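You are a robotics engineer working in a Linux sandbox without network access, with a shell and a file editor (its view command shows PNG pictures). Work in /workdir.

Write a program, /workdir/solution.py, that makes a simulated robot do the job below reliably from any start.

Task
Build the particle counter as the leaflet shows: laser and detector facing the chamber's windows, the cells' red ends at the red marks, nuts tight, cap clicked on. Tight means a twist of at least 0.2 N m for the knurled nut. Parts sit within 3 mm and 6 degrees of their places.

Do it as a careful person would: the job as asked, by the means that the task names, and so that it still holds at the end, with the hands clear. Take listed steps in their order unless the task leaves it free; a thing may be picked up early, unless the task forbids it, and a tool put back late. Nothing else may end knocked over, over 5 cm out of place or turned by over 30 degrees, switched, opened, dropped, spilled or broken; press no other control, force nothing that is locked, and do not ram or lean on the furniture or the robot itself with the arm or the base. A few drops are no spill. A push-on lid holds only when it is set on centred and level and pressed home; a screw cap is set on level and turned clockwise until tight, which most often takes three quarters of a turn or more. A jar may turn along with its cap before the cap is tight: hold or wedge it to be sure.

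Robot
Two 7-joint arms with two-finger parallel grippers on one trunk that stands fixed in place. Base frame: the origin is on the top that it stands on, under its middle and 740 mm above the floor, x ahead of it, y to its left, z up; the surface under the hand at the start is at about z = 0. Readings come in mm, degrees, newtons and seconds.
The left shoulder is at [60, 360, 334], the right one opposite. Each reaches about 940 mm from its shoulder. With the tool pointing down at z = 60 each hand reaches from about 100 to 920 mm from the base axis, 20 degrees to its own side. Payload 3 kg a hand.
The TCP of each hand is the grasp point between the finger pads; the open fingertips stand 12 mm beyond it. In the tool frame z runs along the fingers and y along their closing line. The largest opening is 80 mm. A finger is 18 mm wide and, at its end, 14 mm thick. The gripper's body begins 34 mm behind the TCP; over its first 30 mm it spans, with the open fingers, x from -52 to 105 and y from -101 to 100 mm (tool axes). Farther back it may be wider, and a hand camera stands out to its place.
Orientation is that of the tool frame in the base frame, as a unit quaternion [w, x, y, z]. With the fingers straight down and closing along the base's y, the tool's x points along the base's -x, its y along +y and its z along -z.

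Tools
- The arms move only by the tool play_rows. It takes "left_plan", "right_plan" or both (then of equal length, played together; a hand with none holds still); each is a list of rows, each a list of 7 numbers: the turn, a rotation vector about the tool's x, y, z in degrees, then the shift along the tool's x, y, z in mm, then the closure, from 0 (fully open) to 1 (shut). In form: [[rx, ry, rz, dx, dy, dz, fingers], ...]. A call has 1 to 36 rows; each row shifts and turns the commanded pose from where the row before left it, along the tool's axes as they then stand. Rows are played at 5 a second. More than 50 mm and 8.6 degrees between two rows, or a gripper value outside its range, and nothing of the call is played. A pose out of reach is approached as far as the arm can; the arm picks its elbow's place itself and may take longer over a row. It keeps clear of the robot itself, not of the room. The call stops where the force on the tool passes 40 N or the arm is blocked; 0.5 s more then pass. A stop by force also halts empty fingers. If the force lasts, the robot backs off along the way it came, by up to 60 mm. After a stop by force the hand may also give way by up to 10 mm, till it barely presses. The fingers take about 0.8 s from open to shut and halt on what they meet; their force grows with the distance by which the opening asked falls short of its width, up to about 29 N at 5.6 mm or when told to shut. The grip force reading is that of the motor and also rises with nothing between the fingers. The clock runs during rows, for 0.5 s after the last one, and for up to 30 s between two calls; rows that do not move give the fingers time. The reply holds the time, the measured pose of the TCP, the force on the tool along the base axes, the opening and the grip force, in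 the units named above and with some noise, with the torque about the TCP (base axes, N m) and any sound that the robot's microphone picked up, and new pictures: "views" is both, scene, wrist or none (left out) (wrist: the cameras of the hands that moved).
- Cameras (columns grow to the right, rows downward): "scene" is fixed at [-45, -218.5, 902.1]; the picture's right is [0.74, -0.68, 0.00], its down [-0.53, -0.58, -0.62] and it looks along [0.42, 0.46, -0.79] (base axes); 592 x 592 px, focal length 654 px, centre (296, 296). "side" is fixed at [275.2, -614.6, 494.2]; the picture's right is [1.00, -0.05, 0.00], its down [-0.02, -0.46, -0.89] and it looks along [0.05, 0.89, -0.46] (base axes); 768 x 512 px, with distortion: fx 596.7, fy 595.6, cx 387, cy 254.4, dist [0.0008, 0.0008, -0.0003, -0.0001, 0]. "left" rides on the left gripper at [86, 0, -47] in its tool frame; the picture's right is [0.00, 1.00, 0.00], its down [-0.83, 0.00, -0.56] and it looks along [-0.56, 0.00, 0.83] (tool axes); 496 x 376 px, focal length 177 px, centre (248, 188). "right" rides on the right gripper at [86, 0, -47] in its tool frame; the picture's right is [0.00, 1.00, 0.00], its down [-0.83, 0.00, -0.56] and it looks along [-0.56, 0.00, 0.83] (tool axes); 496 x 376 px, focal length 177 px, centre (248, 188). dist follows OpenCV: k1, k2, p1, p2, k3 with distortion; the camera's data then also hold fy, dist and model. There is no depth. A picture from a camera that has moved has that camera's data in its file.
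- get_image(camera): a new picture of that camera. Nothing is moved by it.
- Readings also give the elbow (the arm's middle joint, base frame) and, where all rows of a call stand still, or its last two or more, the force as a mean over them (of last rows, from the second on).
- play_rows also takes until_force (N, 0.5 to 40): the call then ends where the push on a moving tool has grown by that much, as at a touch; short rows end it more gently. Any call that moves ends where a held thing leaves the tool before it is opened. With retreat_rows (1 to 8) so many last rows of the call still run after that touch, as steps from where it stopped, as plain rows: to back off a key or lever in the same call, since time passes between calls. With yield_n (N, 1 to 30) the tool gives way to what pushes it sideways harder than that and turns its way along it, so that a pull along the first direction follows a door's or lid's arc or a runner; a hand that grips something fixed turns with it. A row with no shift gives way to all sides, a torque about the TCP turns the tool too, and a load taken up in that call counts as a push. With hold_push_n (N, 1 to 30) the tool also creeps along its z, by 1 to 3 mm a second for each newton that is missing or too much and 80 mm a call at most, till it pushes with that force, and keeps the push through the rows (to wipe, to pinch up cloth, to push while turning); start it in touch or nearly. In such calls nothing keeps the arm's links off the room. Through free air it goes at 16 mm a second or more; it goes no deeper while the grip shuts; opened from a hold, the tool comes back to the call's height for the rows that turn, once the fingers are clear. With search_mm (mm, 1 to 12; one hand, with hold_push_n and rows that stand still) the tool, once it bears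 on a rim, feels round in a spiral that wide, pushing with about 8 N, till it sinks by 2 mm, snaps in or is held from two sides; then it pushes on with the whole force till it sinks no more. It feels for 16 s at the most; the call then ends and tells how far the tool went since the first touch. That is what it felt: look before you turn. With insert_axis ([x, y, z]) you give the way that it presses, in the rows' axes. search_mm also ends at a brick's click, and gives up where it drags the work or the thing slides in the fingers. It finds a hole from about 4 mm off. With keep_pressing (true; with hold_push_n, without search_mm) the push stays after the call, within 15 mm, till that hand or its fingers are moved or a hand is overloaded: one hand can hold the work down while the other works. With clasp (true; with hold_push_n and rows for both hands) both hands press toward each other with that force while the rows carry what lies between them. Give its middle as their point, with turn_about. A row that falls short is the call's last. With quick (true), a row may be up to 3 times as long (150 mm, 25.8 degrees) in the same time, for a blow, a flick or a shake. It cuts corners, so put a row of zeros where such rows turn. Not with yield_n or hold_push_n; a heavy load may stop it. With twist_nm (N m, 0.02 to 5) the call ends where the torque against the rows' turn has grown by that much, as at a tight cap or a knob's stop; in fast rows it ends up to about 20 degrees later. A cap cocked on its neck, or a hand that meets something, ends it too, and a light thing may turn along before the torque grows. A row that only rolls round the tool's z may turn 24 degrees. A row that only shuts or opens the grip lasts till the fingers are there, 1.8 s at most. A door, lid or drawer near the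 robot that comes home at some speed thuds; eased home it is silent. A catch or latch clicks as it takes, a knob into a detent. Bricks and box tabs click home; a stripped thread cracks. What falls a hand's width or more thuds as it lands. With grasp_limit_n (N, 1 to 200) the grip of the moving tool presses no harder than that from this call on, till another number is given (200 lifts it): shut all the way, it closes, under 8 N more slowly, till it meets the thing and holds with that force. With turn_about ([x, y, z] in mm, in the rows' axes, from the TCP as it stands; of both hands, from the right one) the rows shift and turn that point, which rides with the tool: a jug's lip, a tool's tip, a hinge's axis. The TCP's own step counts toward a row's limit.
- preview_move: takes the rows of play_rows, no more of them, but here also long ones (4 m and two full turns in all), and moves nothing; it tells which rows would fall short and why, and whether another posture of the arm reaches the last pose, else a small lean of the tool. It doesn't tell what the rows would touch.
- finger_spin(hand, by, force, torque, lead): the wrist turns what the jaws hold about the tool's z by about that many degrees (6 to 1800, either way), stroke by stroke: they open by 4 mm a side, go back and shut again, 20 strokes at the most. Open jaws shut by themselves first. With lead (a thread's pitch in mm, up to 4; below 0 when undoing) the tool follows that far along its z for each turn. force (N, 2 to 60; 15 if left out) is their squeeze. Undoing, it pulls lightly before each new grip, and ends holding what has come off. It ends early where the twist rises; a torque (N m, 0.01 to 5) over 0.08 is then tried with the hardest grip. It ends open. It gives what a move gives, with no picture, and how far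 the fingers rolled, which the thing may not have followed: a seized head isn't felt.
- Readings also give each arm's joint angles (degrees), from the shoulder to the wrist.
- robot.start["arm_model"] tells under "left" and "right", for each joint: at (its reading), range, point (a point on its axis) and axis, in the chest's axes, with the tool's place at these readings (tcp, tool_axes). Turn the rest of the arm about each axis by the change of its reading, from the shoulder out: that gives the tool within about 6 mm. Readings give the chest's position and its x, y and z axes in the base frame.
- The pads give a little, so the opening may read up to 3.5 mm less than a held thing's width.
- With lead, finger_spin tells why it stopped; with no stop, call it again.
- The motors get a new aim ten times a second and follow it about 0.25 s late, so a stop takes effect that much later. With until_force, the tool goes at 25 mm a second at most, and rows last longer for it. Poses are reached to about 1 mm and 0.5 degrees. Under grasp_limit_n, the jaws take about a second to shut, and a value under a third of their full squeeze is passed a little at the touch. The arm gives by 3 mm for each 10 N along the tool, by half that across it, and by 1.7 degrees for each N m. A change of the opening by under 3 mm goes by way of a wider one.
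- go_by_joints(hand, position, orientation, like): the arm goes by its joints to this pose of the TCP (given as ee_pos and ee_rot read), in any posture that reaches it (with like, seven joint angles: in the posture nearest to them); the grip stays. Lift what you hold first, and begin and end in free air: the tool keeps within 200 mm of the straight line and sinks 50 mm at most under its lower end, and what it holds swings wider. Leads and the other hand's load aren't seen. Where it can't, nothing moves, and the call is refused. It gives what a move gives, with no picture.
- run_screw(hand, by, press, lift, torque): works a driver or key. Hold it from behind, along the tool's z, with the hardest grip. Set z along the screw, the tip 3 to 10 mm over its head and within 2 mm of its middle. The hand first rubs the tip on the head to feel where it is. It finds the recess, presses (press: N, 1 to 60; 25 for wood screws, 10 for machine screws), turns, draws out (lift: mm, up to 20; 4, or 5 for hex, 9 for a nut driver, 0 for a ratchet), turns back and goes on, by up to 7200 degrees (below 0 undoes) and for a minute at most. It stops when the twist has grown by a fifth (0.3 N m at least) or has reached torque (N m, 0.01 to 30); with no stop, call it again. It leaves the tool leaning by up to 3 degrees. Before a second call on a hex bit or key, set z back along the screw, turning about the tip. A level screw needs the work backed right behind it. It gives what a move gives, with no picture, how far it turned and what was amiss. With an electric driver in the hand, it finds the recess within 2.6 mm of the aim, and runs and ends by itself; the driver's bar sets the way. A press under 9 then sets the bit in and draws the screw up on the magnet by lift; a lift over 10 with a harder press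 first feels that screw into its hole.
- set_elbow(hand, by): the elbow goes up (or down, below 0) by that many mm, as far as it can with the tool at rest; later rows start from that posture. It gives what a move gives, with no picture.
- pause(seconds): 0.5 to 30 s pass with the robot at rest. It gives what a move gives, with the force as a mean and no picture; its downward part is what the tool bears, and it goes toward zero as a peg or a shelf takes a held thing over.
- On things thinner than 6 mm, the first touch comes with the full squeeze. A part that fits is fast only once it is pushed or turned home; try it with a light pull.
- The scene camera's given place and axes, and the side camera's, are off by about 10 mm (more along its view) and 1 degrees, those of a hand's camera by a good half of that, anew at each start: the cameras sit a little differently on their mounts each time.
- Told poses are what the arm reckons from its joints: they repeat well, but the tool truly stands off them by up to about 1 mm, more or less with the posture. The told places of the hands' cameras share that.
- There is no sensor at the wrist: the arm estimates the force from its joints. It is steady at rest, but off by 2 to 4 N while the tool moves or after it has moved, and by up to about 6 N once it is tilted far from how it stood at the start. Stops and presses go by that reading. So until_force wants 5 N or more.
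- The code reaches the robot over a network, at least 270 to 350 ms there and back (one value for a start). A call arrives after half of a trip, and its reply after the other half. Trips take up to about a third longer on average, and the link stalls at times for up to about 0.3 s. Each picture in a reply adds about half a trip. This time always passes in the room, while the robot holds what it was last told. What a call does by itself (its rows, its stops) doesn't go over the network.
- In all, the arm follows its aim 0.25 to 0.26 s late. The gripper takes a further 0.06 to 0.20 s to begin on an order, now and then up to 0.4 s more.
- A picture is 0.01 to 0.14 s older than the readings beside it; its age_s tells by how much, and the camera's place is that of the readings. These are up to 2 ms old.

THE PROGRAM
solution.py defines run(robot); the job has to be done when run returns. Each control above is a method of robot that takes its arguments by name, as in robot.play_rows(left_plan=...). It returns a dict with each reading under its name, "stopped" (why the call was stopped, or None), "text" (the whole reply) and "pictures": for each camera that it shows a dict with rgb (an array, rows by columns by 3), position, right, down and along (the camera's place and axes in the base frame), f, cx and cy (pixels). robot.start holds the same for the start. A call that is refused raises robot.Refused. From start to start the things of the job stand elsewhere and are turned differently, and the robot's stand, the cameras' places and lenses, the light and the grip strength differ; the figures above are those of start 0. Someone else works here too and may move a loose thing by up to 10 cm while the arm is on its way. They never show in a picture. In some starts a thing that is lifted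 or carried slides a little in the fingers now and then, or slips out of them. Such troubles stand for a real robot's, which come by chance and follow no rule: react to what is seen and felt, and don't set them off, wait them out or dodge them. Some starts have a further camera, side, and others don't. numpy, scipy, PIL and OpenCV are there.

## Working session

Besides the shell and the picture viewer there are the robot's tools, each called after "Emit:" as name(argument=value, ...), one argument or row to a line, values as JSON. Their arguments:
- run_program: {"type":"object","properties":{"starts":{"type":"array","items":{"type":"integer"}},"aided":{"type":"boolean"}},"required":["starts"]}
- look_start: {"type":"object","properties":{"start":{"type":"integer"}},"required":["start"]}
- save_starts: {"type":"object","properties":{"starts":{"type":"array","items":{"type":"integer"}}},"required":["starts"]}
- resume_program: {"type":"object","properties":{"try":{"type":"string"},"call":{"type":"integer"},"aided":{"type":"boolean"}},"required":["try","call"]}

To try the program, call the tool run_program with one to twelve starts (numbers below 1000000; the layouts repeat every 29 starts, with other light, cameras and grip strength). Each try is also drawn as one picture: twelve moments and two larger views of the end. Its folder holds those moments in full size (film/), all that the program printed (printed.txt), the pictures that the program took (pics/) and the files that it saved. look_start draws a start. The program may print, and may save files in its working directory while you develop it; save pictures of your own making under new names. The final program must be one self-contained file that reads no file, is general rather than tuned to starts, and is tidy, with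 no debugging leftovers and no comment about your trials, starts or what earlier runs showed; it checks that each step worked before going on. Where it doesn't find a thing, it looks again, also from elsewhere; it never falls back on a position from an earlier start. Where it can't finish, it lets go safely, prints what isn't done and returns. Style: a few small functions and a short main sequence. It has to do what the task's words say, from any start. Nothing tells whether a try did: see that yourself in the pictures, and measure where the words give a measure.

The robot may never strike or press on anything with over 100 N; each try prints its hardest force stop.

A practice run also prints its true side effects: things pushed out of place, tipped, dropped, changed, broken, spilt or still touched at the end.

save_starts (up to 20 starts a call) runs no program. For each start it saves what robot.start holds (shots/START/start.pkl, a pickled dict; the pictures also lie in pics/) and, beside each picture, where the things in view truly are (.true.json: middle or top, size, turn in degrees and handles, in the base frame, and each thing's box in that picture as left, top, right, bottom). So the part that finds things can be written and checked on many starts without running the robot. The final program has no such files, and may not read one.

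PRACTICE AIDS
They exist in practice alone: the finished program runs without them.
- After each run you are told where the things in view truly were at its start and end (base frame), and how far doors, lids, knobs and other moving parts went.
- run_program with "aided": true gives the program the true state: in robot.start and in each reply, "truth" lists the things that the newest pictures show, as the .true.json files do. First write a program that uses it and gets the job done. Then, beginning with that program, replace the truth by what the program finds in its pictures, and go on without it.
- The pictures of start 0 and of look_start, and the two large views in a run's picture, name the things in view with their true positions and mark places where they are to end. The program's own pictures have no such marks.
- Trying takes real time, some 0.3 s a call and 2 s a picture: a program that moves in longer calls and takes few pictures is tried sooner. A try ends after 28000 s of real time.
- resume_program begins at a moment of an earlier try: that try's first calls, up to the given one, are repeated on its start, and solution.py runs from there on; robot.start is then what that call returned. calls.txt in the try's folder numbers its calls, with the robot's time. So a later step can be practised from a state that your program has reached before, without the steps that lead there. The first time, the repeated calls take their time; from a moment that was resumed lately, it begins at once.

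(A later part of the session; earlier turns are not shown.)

View /workdir/v/scene_a.png

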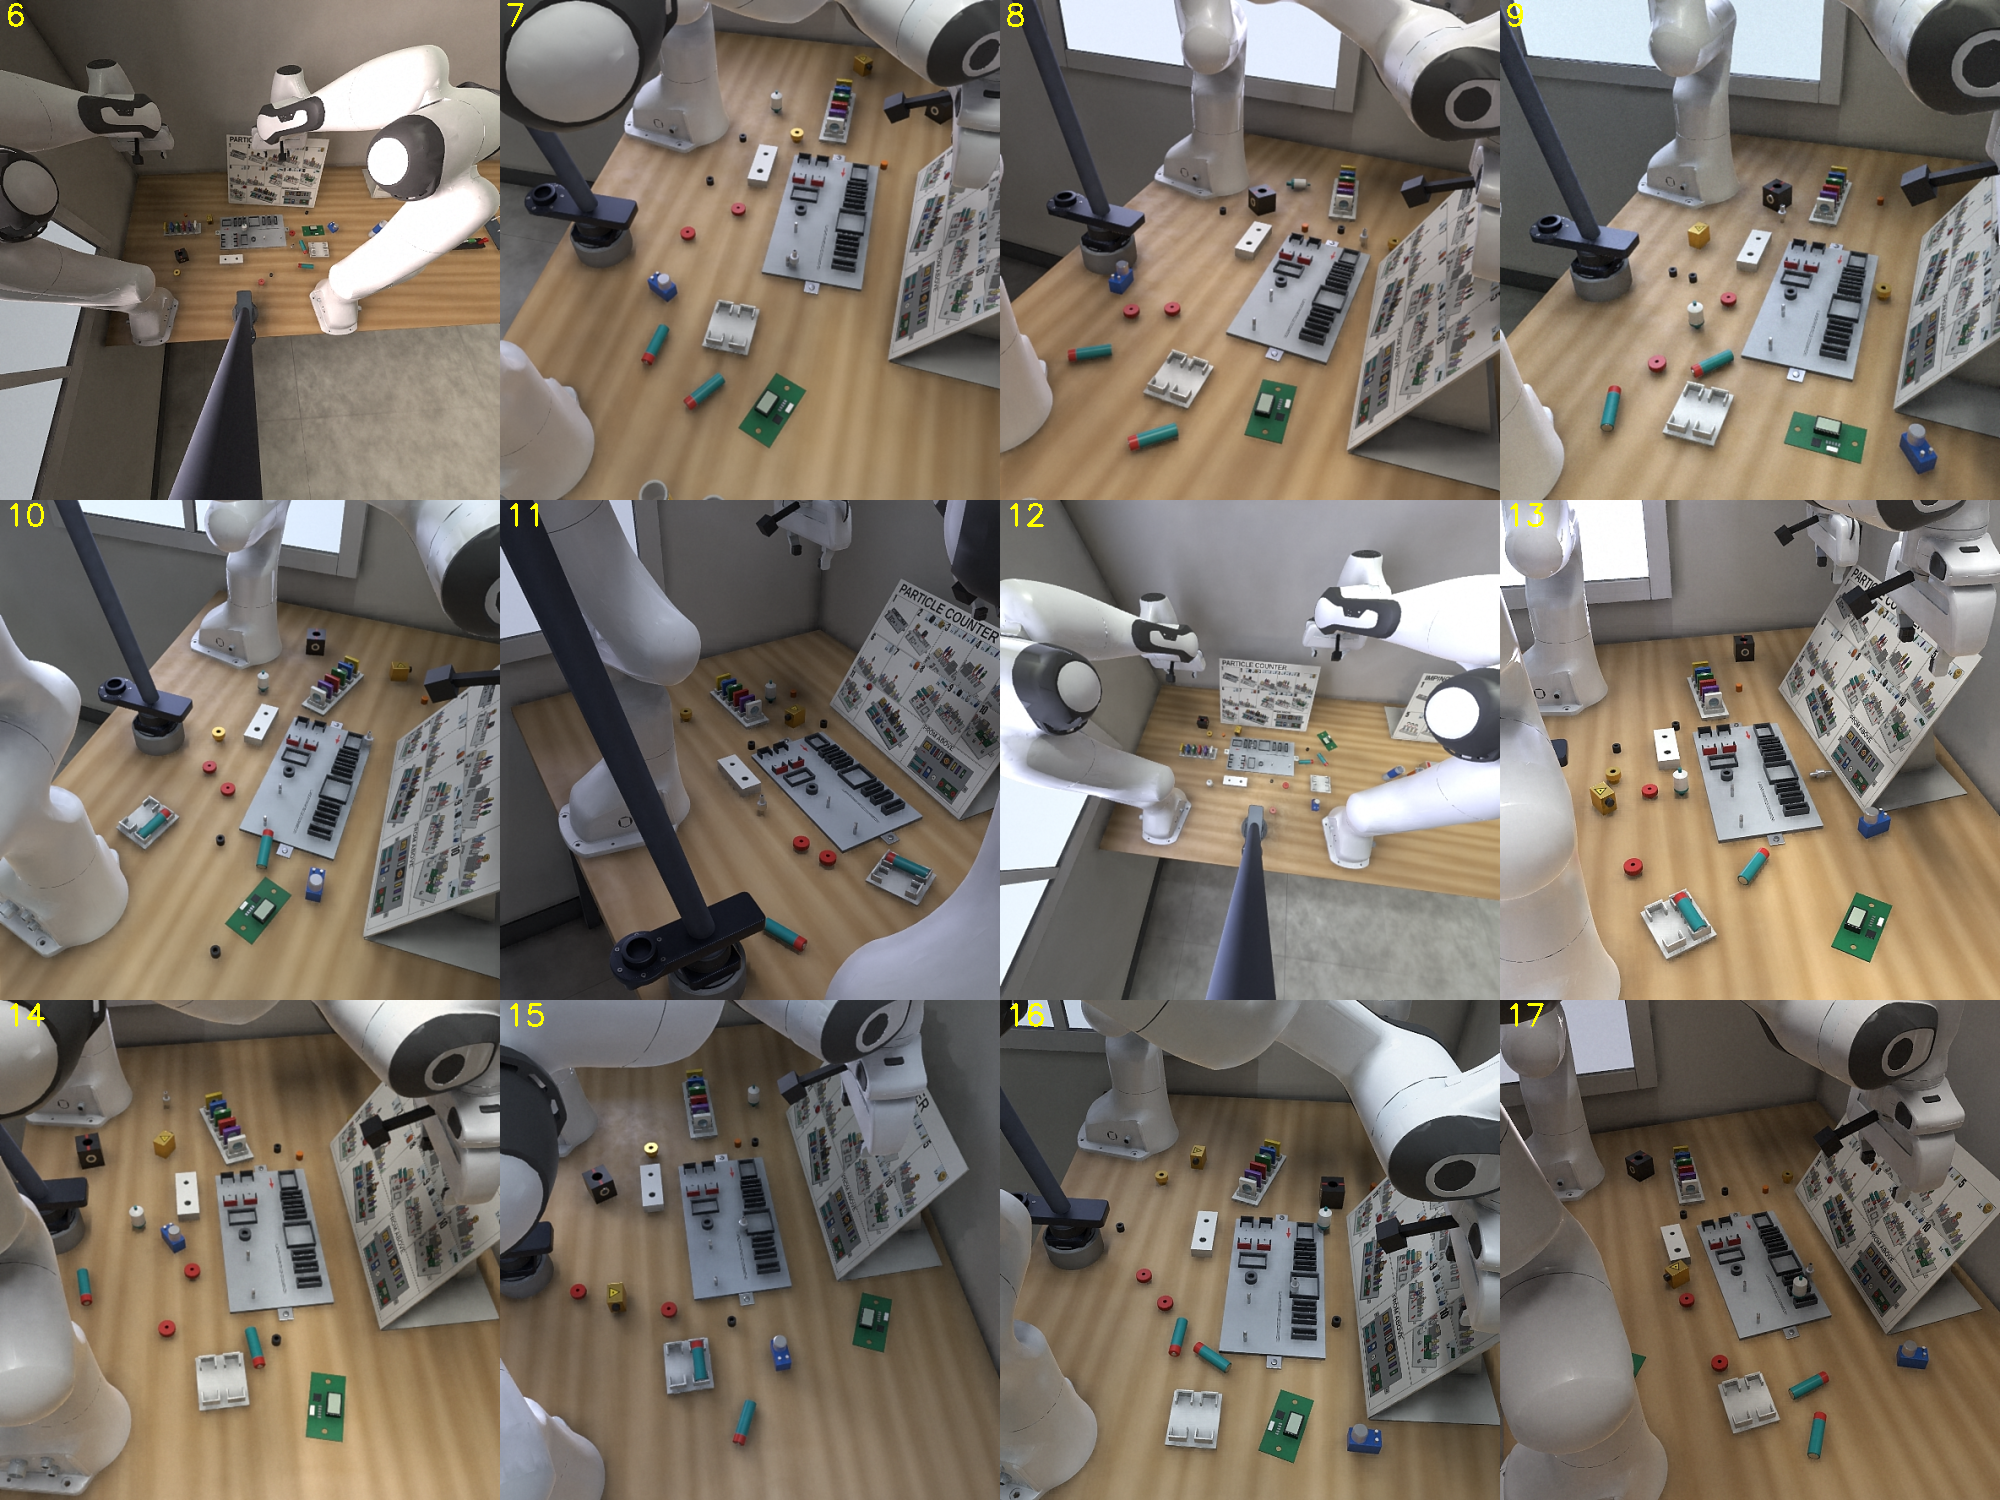

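View /workdir/v/scene_b.png

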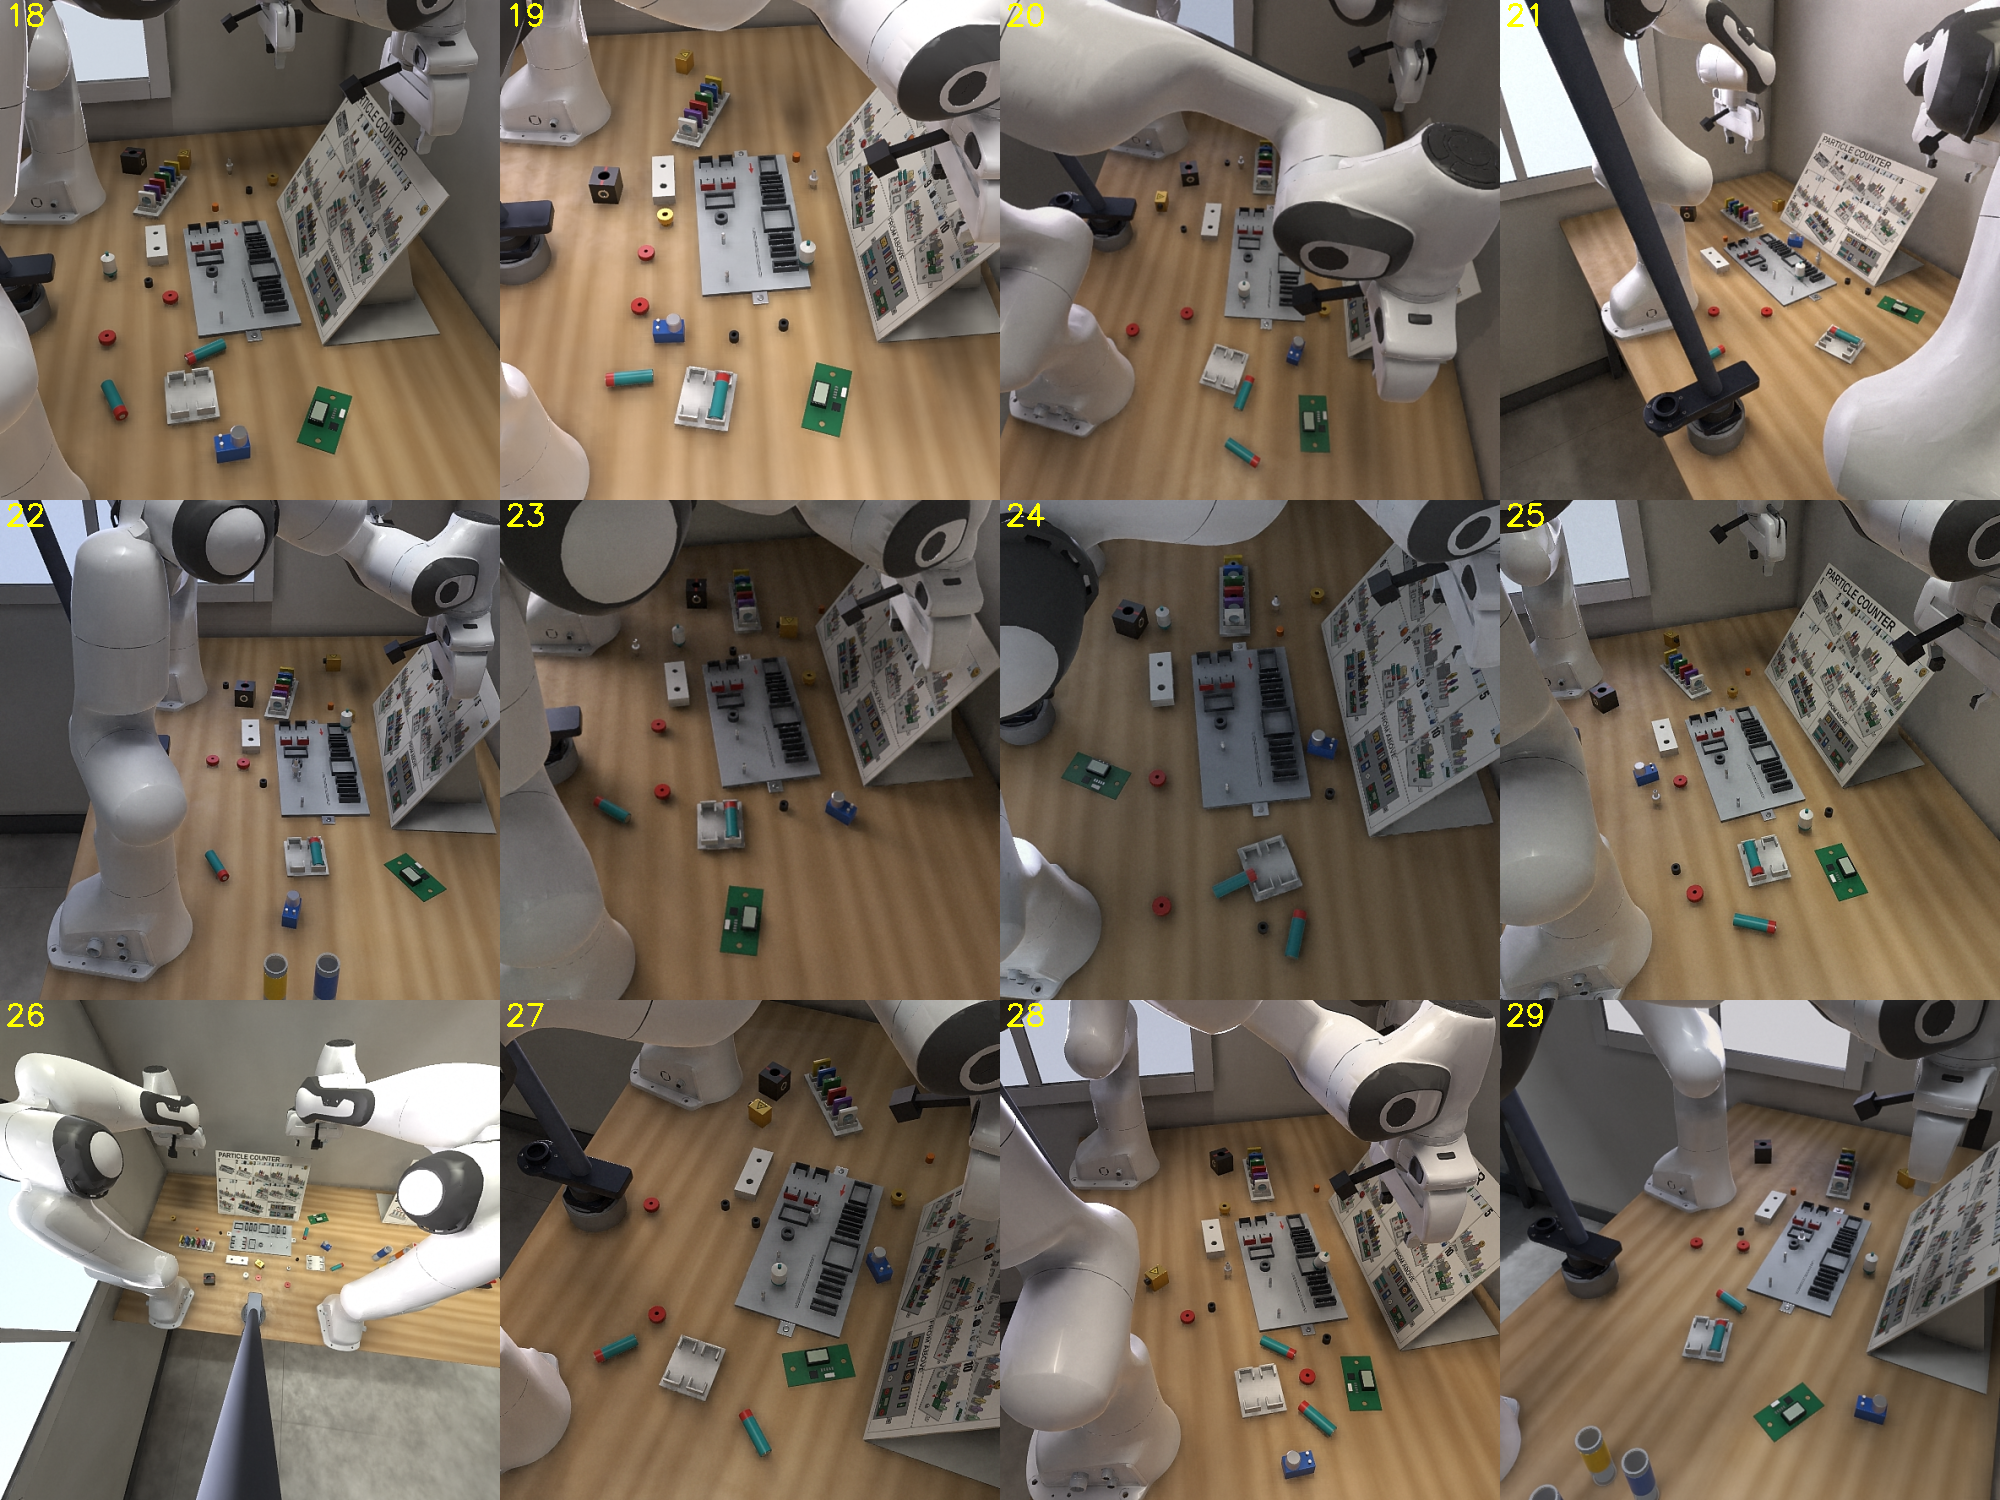

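```bash
cd /workdir; cat > dev/geo.py <<'E'
import pickle,cv2,numpy as np,sys,json
def load(s): return pickle.load(open(f'/workdir/shots/{s}/start.pkl','rb'))
def ray(p,u,v):
    d=np.array(p['along'])+np.array(p['right'])*(u-p['cx'])/p['f']+np.array(p['down'])*(v-p['cy'])/p['f']
    return d/np.linalg.norm(d)
def onz(p,u,v,z=0):
    d=ray(p,u,v); o=np.array(p['position']); return o+d*(z-o[2])/d[2]
def tri(obs):
    A=np.zeros((3,3));b=np.zeros(3)
    for p,u,v in obs:
        d=ray(p,u,v); M=np.eye(3)-np.outer(d,d); A+=M; b+=M@np.array(p['position'])
    return np.linalg.solve(A,b)
def proj(p,P):
    P=np.asarray(P,float)-np.array(p['position']); d=P@np.array(p['along'])
    return np.stack([p['cx']+p['f']*(P@np.array(p['right']))/d,p['cy']+p['f']*(P@np.array(p['down']))/d],-1)
E
python3 -c "
import sys; sys.path.insert(0,'dev')
from geo import *
P=load(0)['pictures']
print(onz(P['scene'],272.7,206.7),onz(P['scene'],443.3,337.3))
print(onz(P['left'],234,194),onz(P['right'],254,151))
print('TL',tri([(P['scene'],332.7,56),(P['left'],240,335)]))
print('TR',tri([(P['side'],705,162),(P['right'],259,331),(P['left'],11,341)]))
for uv in [(265,245),(386,345),(313,407),(194,293)]: print(onz(P['scene'],*uv,8))
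"
```

```text
[550.00487537 498.46367792   0.        ] [555.30770818  72.18736213   0.        ]
[539.52838868 463.38608715   0.        ] [542.9729527   39.14389159   0.        ]
TL [689.58046537 488.2721573  266.43721643]
TR [688.99660656  44.38141926 268.0340234 ]
[467.64516362 425.81741394   8.        ]
[468.71752011 123.33064326   8.        ]
[301.87343129 121.39186518   8.        ]
[302.17464542 423.69858854   8.        ]
```

```bash
cd /workdir; cat > dev/lib0.py <<'E'
import numpy as np, cv2, pickle, time
from scipy.spatial.transform import Rotation as Rot
def pose(r,h):
    w,x,y,z=r[h+'_ee_rot']; return np.array(r[h+'_ee_pos'],float),Rot.from_quat([x,y,z,w]).as_matrix()
def down(yaw=0,pitch=0):
    R=np.diag([-1.,1,-1])
    return Rot.from_euler('z',yaw,degrees=True).as_matrix()@Rot.from_euler('y',-pitch,degrees=True).as_matrix()@R
def rows(p0,R0,p1,R1,g,step=45,turn=8):
    rv=Rot.from_matrix(R0.T@R1).as_rotvec(degrees=True)
    n=int(max(1,np.ceil(np.linalg.norm(p1-p0)/step),np.ceil(np.linalg.norm(rv)/turn)))
    out=[];R=R0
    for i in range(n):
        out.append([*(rv/n),*(R.T@(p1-p0)/n),g]); R=R@Rot.from_rotvec(rv/n,degrees=True).as_matrix()
    return [[float(a) for a in r] for r in out]
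class Arm:
    def __init__(s,robot,h):
        s.robot,s.h=robot,h; s.r=robot.start; s.p,s.R=pose(s.r,h); s.g=0.0
    def go(s,p,R=None,g=None,views='none',step=45,**k):
        p=np.array(p,float); R=s.R if R is None else R; s.g=s.g if g is None else g
        rr=rows(s.p,s.R,p,R,s.g,step)
        for i in range(0,len(rr),36):
            s.r=s.robot.play_rows(**{s.h+'_plan':rr[i:i+36]},views=views if i+36>=len(rr) else 'none',**k)
        q,Q=pose(s.r,s.h)
        print(s.h,'t',s.r['t'],'want',p.round(1),'err',(q-p).round(2),Rot.from_matrix(R.T@Q).as_rotvec(degrees=True).round(2),s.r['stopped'])
        s.p,s.R=(p,R) if not s.r['stopped'] else (q,Q)
        return s.r
    def cam(s,c,R,**k):
        return s.go(np.array(c)-R@np.array([86,0,-47.]),R,views='wrist',**k)
E
cat dev/lib0.py > solution.py; cat >> solution.py <<'E'
def run(robot):
    print(dir(robot))
    L=Arm(robot,'left'); Rr=Arm(robot,'right')
    Rr.go([400,-300,300])
    n=np.array([-0.878,0,0.477]); up=np.array([0.477,0,0.878])
    R=down(0,27.5)
    L.go([400,420,330],R)
    for s in (270,180,100):
        ys=(430,350,270,190,110) if s!=180 else (110,190,270,350,430)
        for y in ys:
            c=np.array([545,y,0])+up*s+n*135
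            r=L.cam(c,R)
    print(r['text'])
    L.go([400,270,250],down())
    for c in [(300,270,200),(250,450,200),(200,150,200)]:
        L.cam(c,down(0,-20))
E
```

```text
(no output)
```

Emit:
run_program(
  starts=[0],
  aided=true,
)

```text
start 0: the program ran to its end; ended at 35 s after 21 calls; force stops 0; side effects: none; picture: runs/003_start0/film.png
truly, at the start (base frame, mm): focusing lens middle [341.0, 579.0, 31.0], turned -82.0 degrees; aperture plate middle [349.0, 526.0, 31.0], turned -82.0 degrees; shaping lens middle [356.0, 472.0, 31.0], turned -82.0 degrees; beam stop middle [338.0, 606.0, 31.0], turned -82.0 degrees; collecting lens middle [353.0, 499.0, 31.0], turned -82.0 degrees; detector plate middle [345.0, 552.0, 31.0], turned -82.0 degrees; laser module middle [488.0, 589.0, 18.0], turned 145.0 degrees; scattering chamber middle [125.0, 551.0, 23.0], turned 26.0 degrees; sheath sleeve middle [501.0, 674.0, 12.0], turned -43.0 degrees; sample jet middle [341.0, 254.0, 28.0], turned -42.0 degrees; exhaust capsule middle [488.0, 243.0, 28.0], turned 124.0 degrees; air pump middle [567.0, -57.0, 22.0], turned -84.0 degrees; battery cell middle [275.0, 56.0, 9.0], turned 161.0 degrees; battery cell middle [294.0, -32.0, 16.0], turned 105.0 degrees; spacer sleeve middle [204.0, 249.0, 7.0], turned -121.0 degrees; spacer sleeve middle [430.0, 451.0, 7.0], turned 162.0 degrees
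truly, at the end (base frame, mm): focusing lens middle [341.0, 579.0, 31.0], turned -82.0 degrees; aperture plate middle [349.0, 526.0, 31.0], turned -82.0 degrees; shaping lens middle [356.0, 472.0, 31.0], turned -82.0 degrees; beam stop middle [338.0, 606.0, 31.0], turned -82.0 degrees; collecting lens middle [353.0, 499.0, 31.0], turned -82.0 degrees; detector plate middle [345.0, 552.0, 31.0], turned -82.0 degrees; laser module middle [488.0, 589.0, 18.0], turned 145.0 degrees; scattering chamber middle [125.0, 551.0, 23.0], turned 26.0 degrees; sheath sleeve middle [501.0, 674.0, 12.0], turned -43.0 degrees; sample jet middle [341.0, 254.0, 28.0], turned -42.0 degrees; exhaust capsule middle [488.0, 243.0, 28.0], turned 124.0 degrees; air pump middle [567.0, -57.0, 22.0], turned -84.0 degrees; battery cell middle [275.0, 56.0, 9.0], turned 161.0 degrees; battery cell middle [294.0, -32.0, 16.0], turned 105.0 degrees; spacer sleeve middle [204.0, 249.0, 7.0], turned -121.0 degrees; spacer sleeve middle [430.0, 451.0, 7.0], turned 162.0 degrees
. -300.  300.] err [ 0.3  1.2 -0.6] [-0.11  0.11 -0.  ] None
left t 4.7 want [400. 420. 330.] err [-0.1  0.4  0. ] [-0.11  0.32  0.03] None
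left t 6.8 want [653.2 430.  299.5] err [0.25 0.1  0.12] [0.03 0.21 0.11] None
left t 8.2 want [653.2 350.  299.5] err [-0.05  0.4  -0.38] [-0.22  0.09  0.05] None
left t 9.6 want [653.2 270.  299.5] err [-0.35  0.5   0.32] [-0.22  0.21  0.05] None
left t 11.0 want [653.2 190.  299.5] err [0.15 0.5  0.52] [-0.22  0.21  0.05] None
left t 12.6 want [653.2 110.  299.5] err [ 0.05  0.1  -0.08] [-0.03 -0.04 -0.11] None
left t 14.0 want [610.3 110.  220.5] err [-0.32  0.2   0.34] [ 0.08 -0.16 -0.14] None
left t 15.4 want [610.3 190.  220.5] err [-0.62  0.3  -0.26] [ 0.22 -0.16 -0.05] None
left t 16.8 want [610.3 270.  220.5] err [-0.12  0.5   0.54] [ 0.22 -0.16 -0.05] None
left t 18.2 want [610.3 350.  220.5] err [-0.52 -0.1  -0.96] [ 0.22 -0.16 -0.05] None
left t 19.6 want [610.3 430.  220.5] err [-0.12  0.2   0.04] [ 0.11 -0.16 -0.03] None
left t 21.0 want [572.2 430.  150.2] err [-0.16  0.2   0.48] [-0.11 -0.16  0.03] None
left t 22.4 want [572.2 350.  150.2] err [-0.26 -0.2   0.38] [-0.03 -0.16 -0.11] None
left t 23.8 want [572.2 270.  150.2] err [0.14 1.   0.48] [-0.05 -0.04 -0.22] None
left t 25.1 want [572.2 190.  150.2] err [0.34 0.4  0.28] [-0.17 -0.04 -0.2 ] None
left t 26.5 want [572.2 110.  150.2] err [-0.76  0.4   0.08] [-0.05 -0.04 -0.22] None
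t: 26.5
left_ee_pos: [571.4, 110.4, 150.3]
left_ee_rot: [0.238, -0.002, 0.971, 0.0]
left_wrist_force: [-0.8, 0.6, 1.0]
left_torque: [-0.24, 0.43, 0.13]
left_grip_width: 80.0
left_grip_force: 0.0
left_joint angles: [82.4, 27.3, -48.3, 136.6, 35.8, 3.7, 6.2]
left_elbow: [147.0, 176.1, 589.9]
right_ee_pos: [400.2, -298.7, 299.3]
right_ee_rot: [-0.001, -0.001, 1.0, -0.001]
right_wrist_force: [1.7, 1.3, -1.9]
right_torque: [-0.12, 0.25, -0.09]
right_grip_width: 80.0
right_grip_force: 0.0
right_joint angles: [22.7, -35.3, -12.3, 156.6, -8.4, 58.5, 17.0]
right_elbow: [-40.9, -421.0, 638.0]
left joints allow a turn about the tool's z of: [290.0, -140.0]
chest position: [-0.1, 0.1, 334.1]
chest axes: [[1.0, 0.0, 0.0], [0.0, 1.0, 0.0], [0.0, 0.0, 1.0]]
left t 28.9 want [400. 270. 250.] err [-0.9  1.   0.1] [ 0.34 -0.23 -0.23] None
left t 30.4 want [364.7 270.  126.4] err [0.06 0.2  0.28] [ 0.04  0.04 -0.23] None
left t 32.4 want [314.7 450.  126.4] err [-0.14  0.5   0.28] [ 0.27 -0.19 -0.19] None
left t 34.8 want [264.7 150.  126.4] err [-0.34  0.5   0.38] [-0.3  -0.08 -0.29] None
```

```bash
cd /workdir; ls runs/003_start0 runs/003_start0/*/; cat runs/003_start0/calls.txt | head -30; head -5 runs/003_start0/printed.txt; cat runs/003_start0/pics/003*.json
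```

```text
runs/003_start0:
calls.txt
film
film.png
pics
printed.txt
solution.py

runs/003_start0/film/:
00_0s.png
01_7s.png
02_7s.png
03_13s.png
04_18s.png
05_18s.png
06_24s.png
07_24s.png
08_29s.png
09_35s.png
10_35s.png
11_35s.png

runs/003_start0/pics/:
000_left.json
000_left.png
000_right.json
000_right.png
000_scene.json
000_scene.png
000_side.json
000_side.png
003_left.json
003_left.png
005_left.json
005_left.png
006_left.json
006_left.png
007_left.json
007_left.png
008_left.json
008_left.png
010_left.json
010_left.png
011_left.json
011_left.png
012_left.json
012_left.png
013_left.json
013_left.png
015_left.json
015_left.png
016_left.json
016_left.png
017_left.json
017_left.png
018_left.json
018_left.png
020_left.json
020_left.png
021_left.json
021_left.png
024_left.json
024_left.png
025_left.json
025_left.png
026_left.json
026_left.png
1 3.0 s play_rows
2 4.7 s play_rows
3 6.8 s play_rows
4 8.2 s play_rows
5 9.6 s play_rows
6 11.0 s play_rows
7 12.6 s play_rows
8 14.0 s play_rows
9 15.4 s play_rows
10 16.8 s play_rows
11 18.2 s play_rows
12 19.6 s play_rows
13 21.0 s play_rows
14 22.4 s play_rows
15 23.8 s play_rows
16 25.1 s play_rows
17 26.5 s play_rows
18 28.9 s play_rows
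19 30.4 s play_rows
20 32.4 s play_rows
21 34.8 s play_rows
['Refused', '__class__', '__delattr__', '__dict__', '__dir__', '__doc__', '__eq__', '__firstlineno__', '__format__', '__ge__', '__getattr__', '__getattribute__', '__getstate__', '__gt__', '__hash__', '__init__', '__init_subclass__', '__le__', '__lt__', '__module__', '__ne__', '__new__', '__reduce__', '__reduce_ex__', '__repr__', '__setattr__', '__sizeof__', '__static_attributes__', '__str__', '__subclasshook__', '__weakref__', '_answer', '_n', 'start']
right t 3.0 want [ 400. -300.  300.] err [ 0.3  1.2 -0.6] [-0.11  0.11 -0.  ] None
left t 4.7 want [400. 420. 330.] err [-0.1  0.4  0. ] [-0.11  0.32  0.03] None
left t 6.8 want [653.2 430.  299.5] err [0.25 0.1  0.12] [0.03 0.21 0.11] None
left t 8.2 want [653.2 350.  299.5] err [-0.05  0.4  -0.38] [-0.22  0.09  0.05] None
{"position": [556.3, 430.4, 302.3], "right": [0.0021, 1.0, 0.0026], "down": [0.4773, -0.0033, 0.8788], "along": [0.8788, -0.0006, -0.4773], "f": 176.6, "cx": 248.0, "cy": 188.0, "age_s": 0.02}
```

View /workdir/runs/003_start0/film.png

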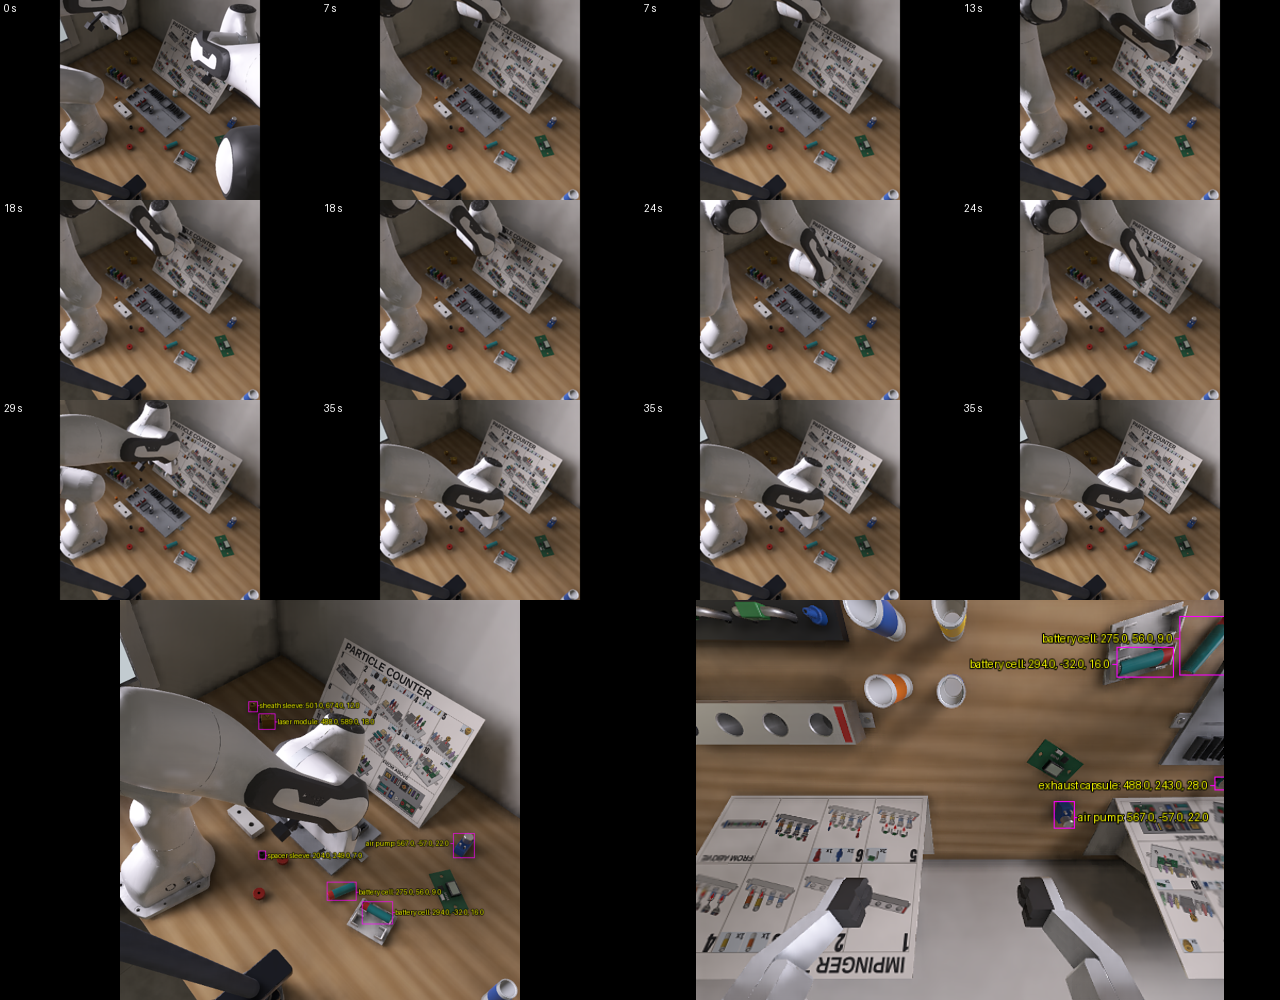

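```bash
cd /workdir; python3 -c "
import cv2,numpy as np
def L(n): 
    im=cv2.imread(f'runs/003_start0/pics/{n:03d}_left.png')[::-1,::-1]
    return im
def up(im,f=2): return cv2.resize(im,None,fx=f,fy=f,interpolation=cv2.INTER_CUBIC)
cv2.imwrite('v/l1.png',np.vstack([np.hstack([up(L(3)),up(L(6))]),np.hstack([up(L(15)),up(L(12))])]))
cv2.imwrite('v/l2.png',np.vstack([np.hstack([up(L(8)),up(L(10))]),np.hstack([up(L(17)),up(L(20))])]))
"
```

```text
(no output)
```

View /workdir/v/l1.png

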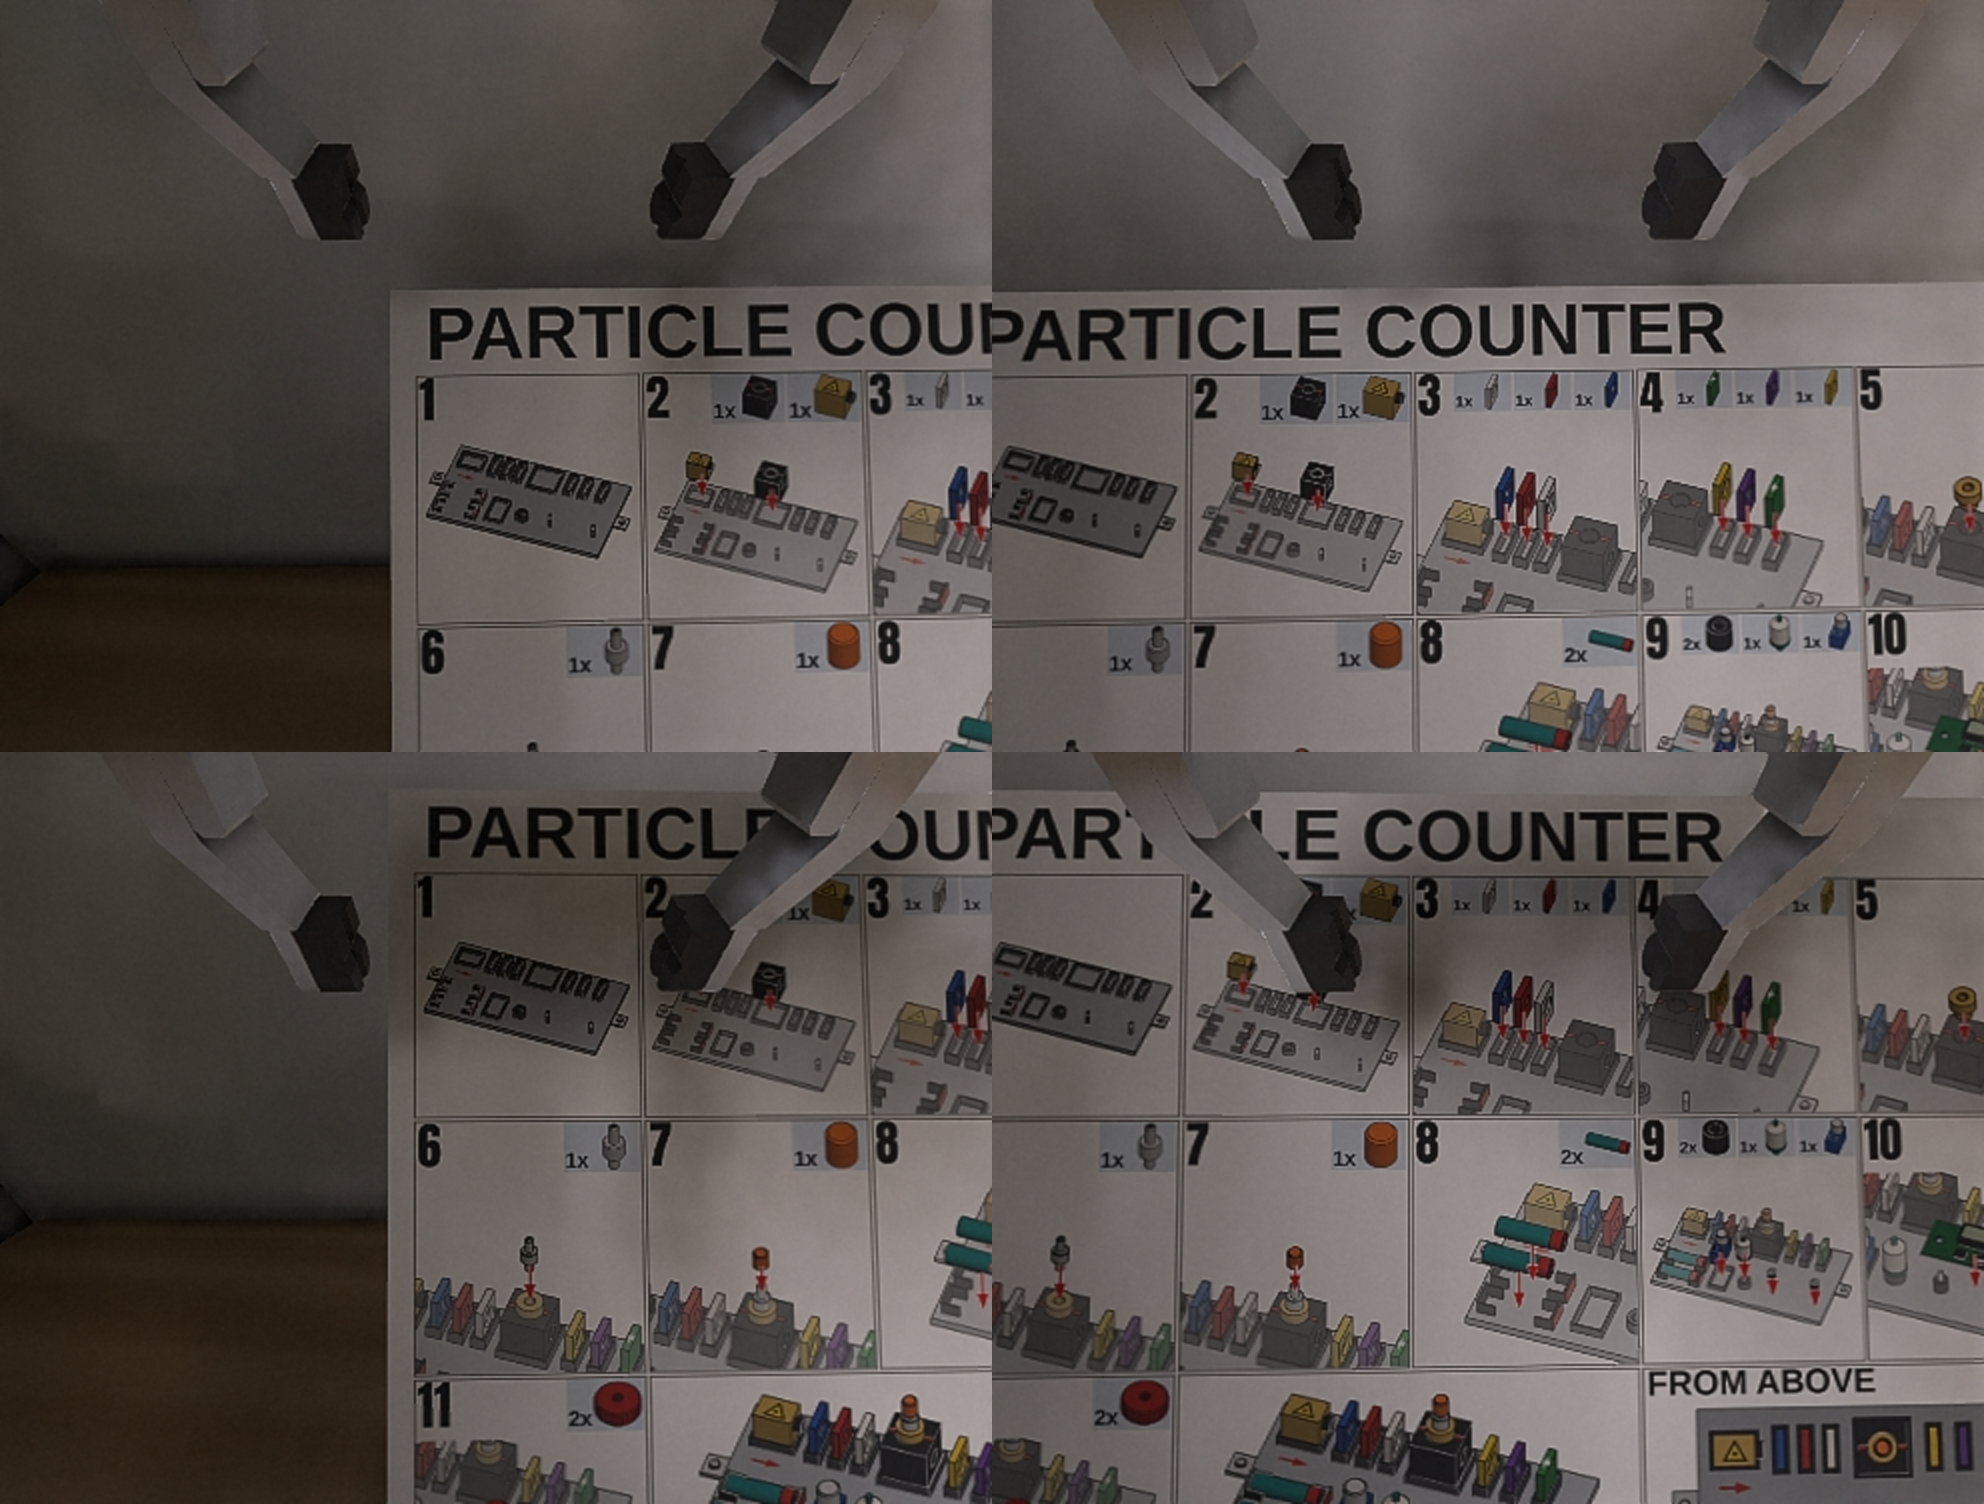

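View /workdir/v/l2.png

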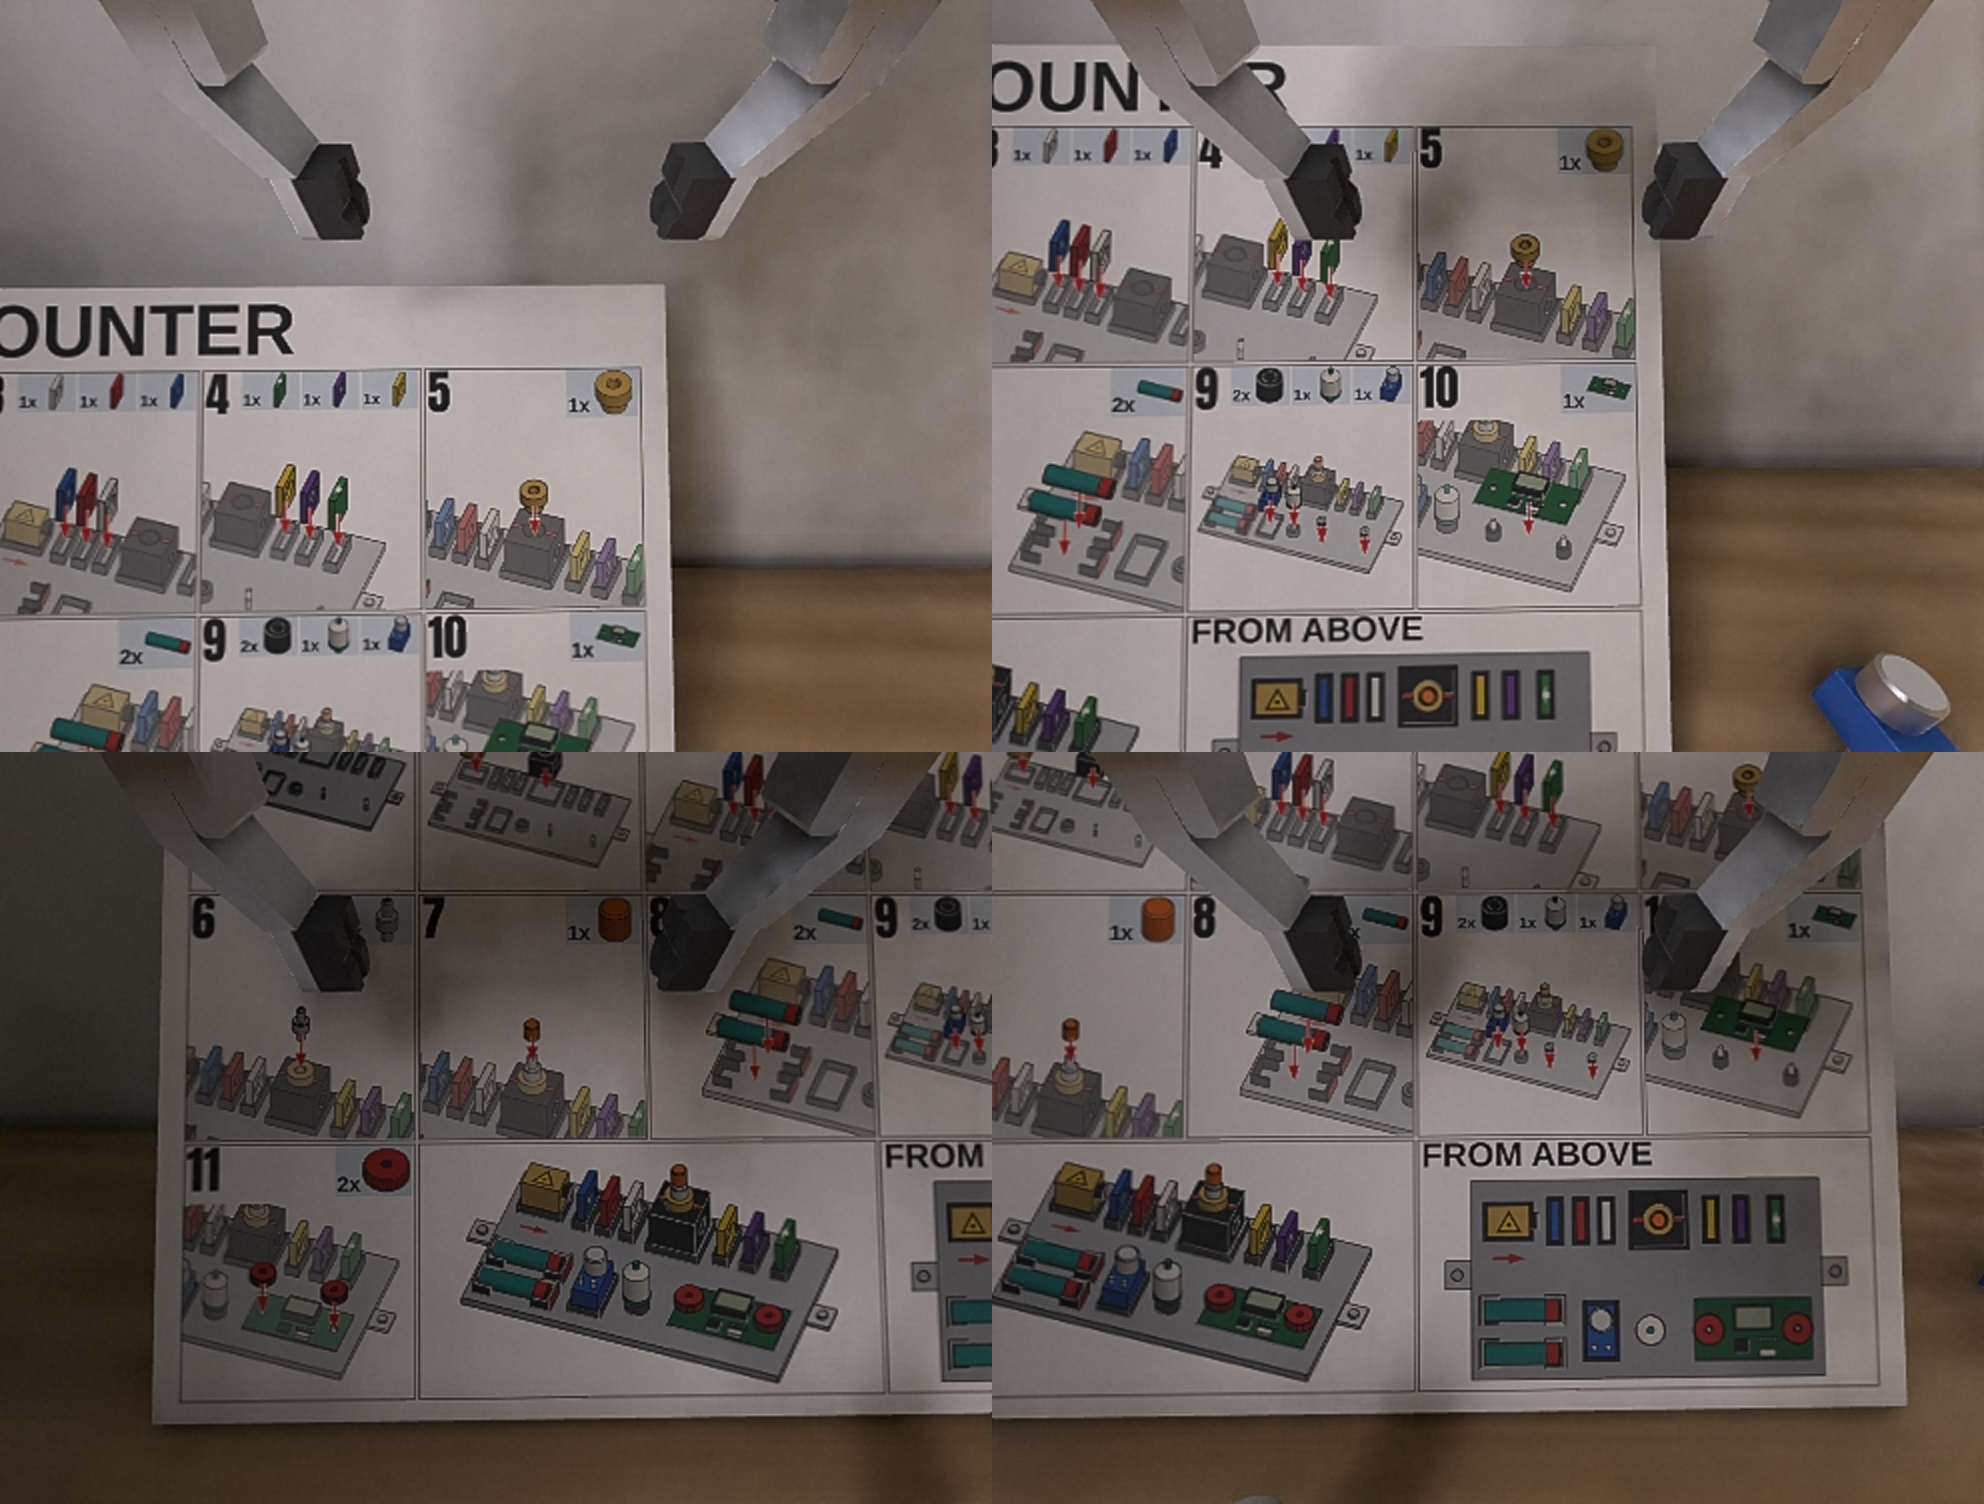

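```bash
cd /workdir; python3 -c "
import cv2,numpy as np
def L(n): 
    im=cv2.imread(f'runs/003_start0/pics/{n:03d}_left.png')[::-1,::-1]
    return im
def up(im,f=2): return cv2.resize(np.clip(im*1.4,0,255).astype('u1'),None,fx=f,fy=f,interpolation=cv2.INTER_CUBIC)
cv2.imwrite('v/l1.png',up(L(20)[190:330,0:450],4.4))
cv2.imwrite('v/l2.png',np.vstack([up(L(10)[50:310,0:340],4)]))
cv2.imwrite('v/l3.png',np.vstack([np.hstack([up(L(24)),up(L(25))]),np.hstack([up(L(26)),up(L(26))*0])]))
"
```

```text
(no output)
```

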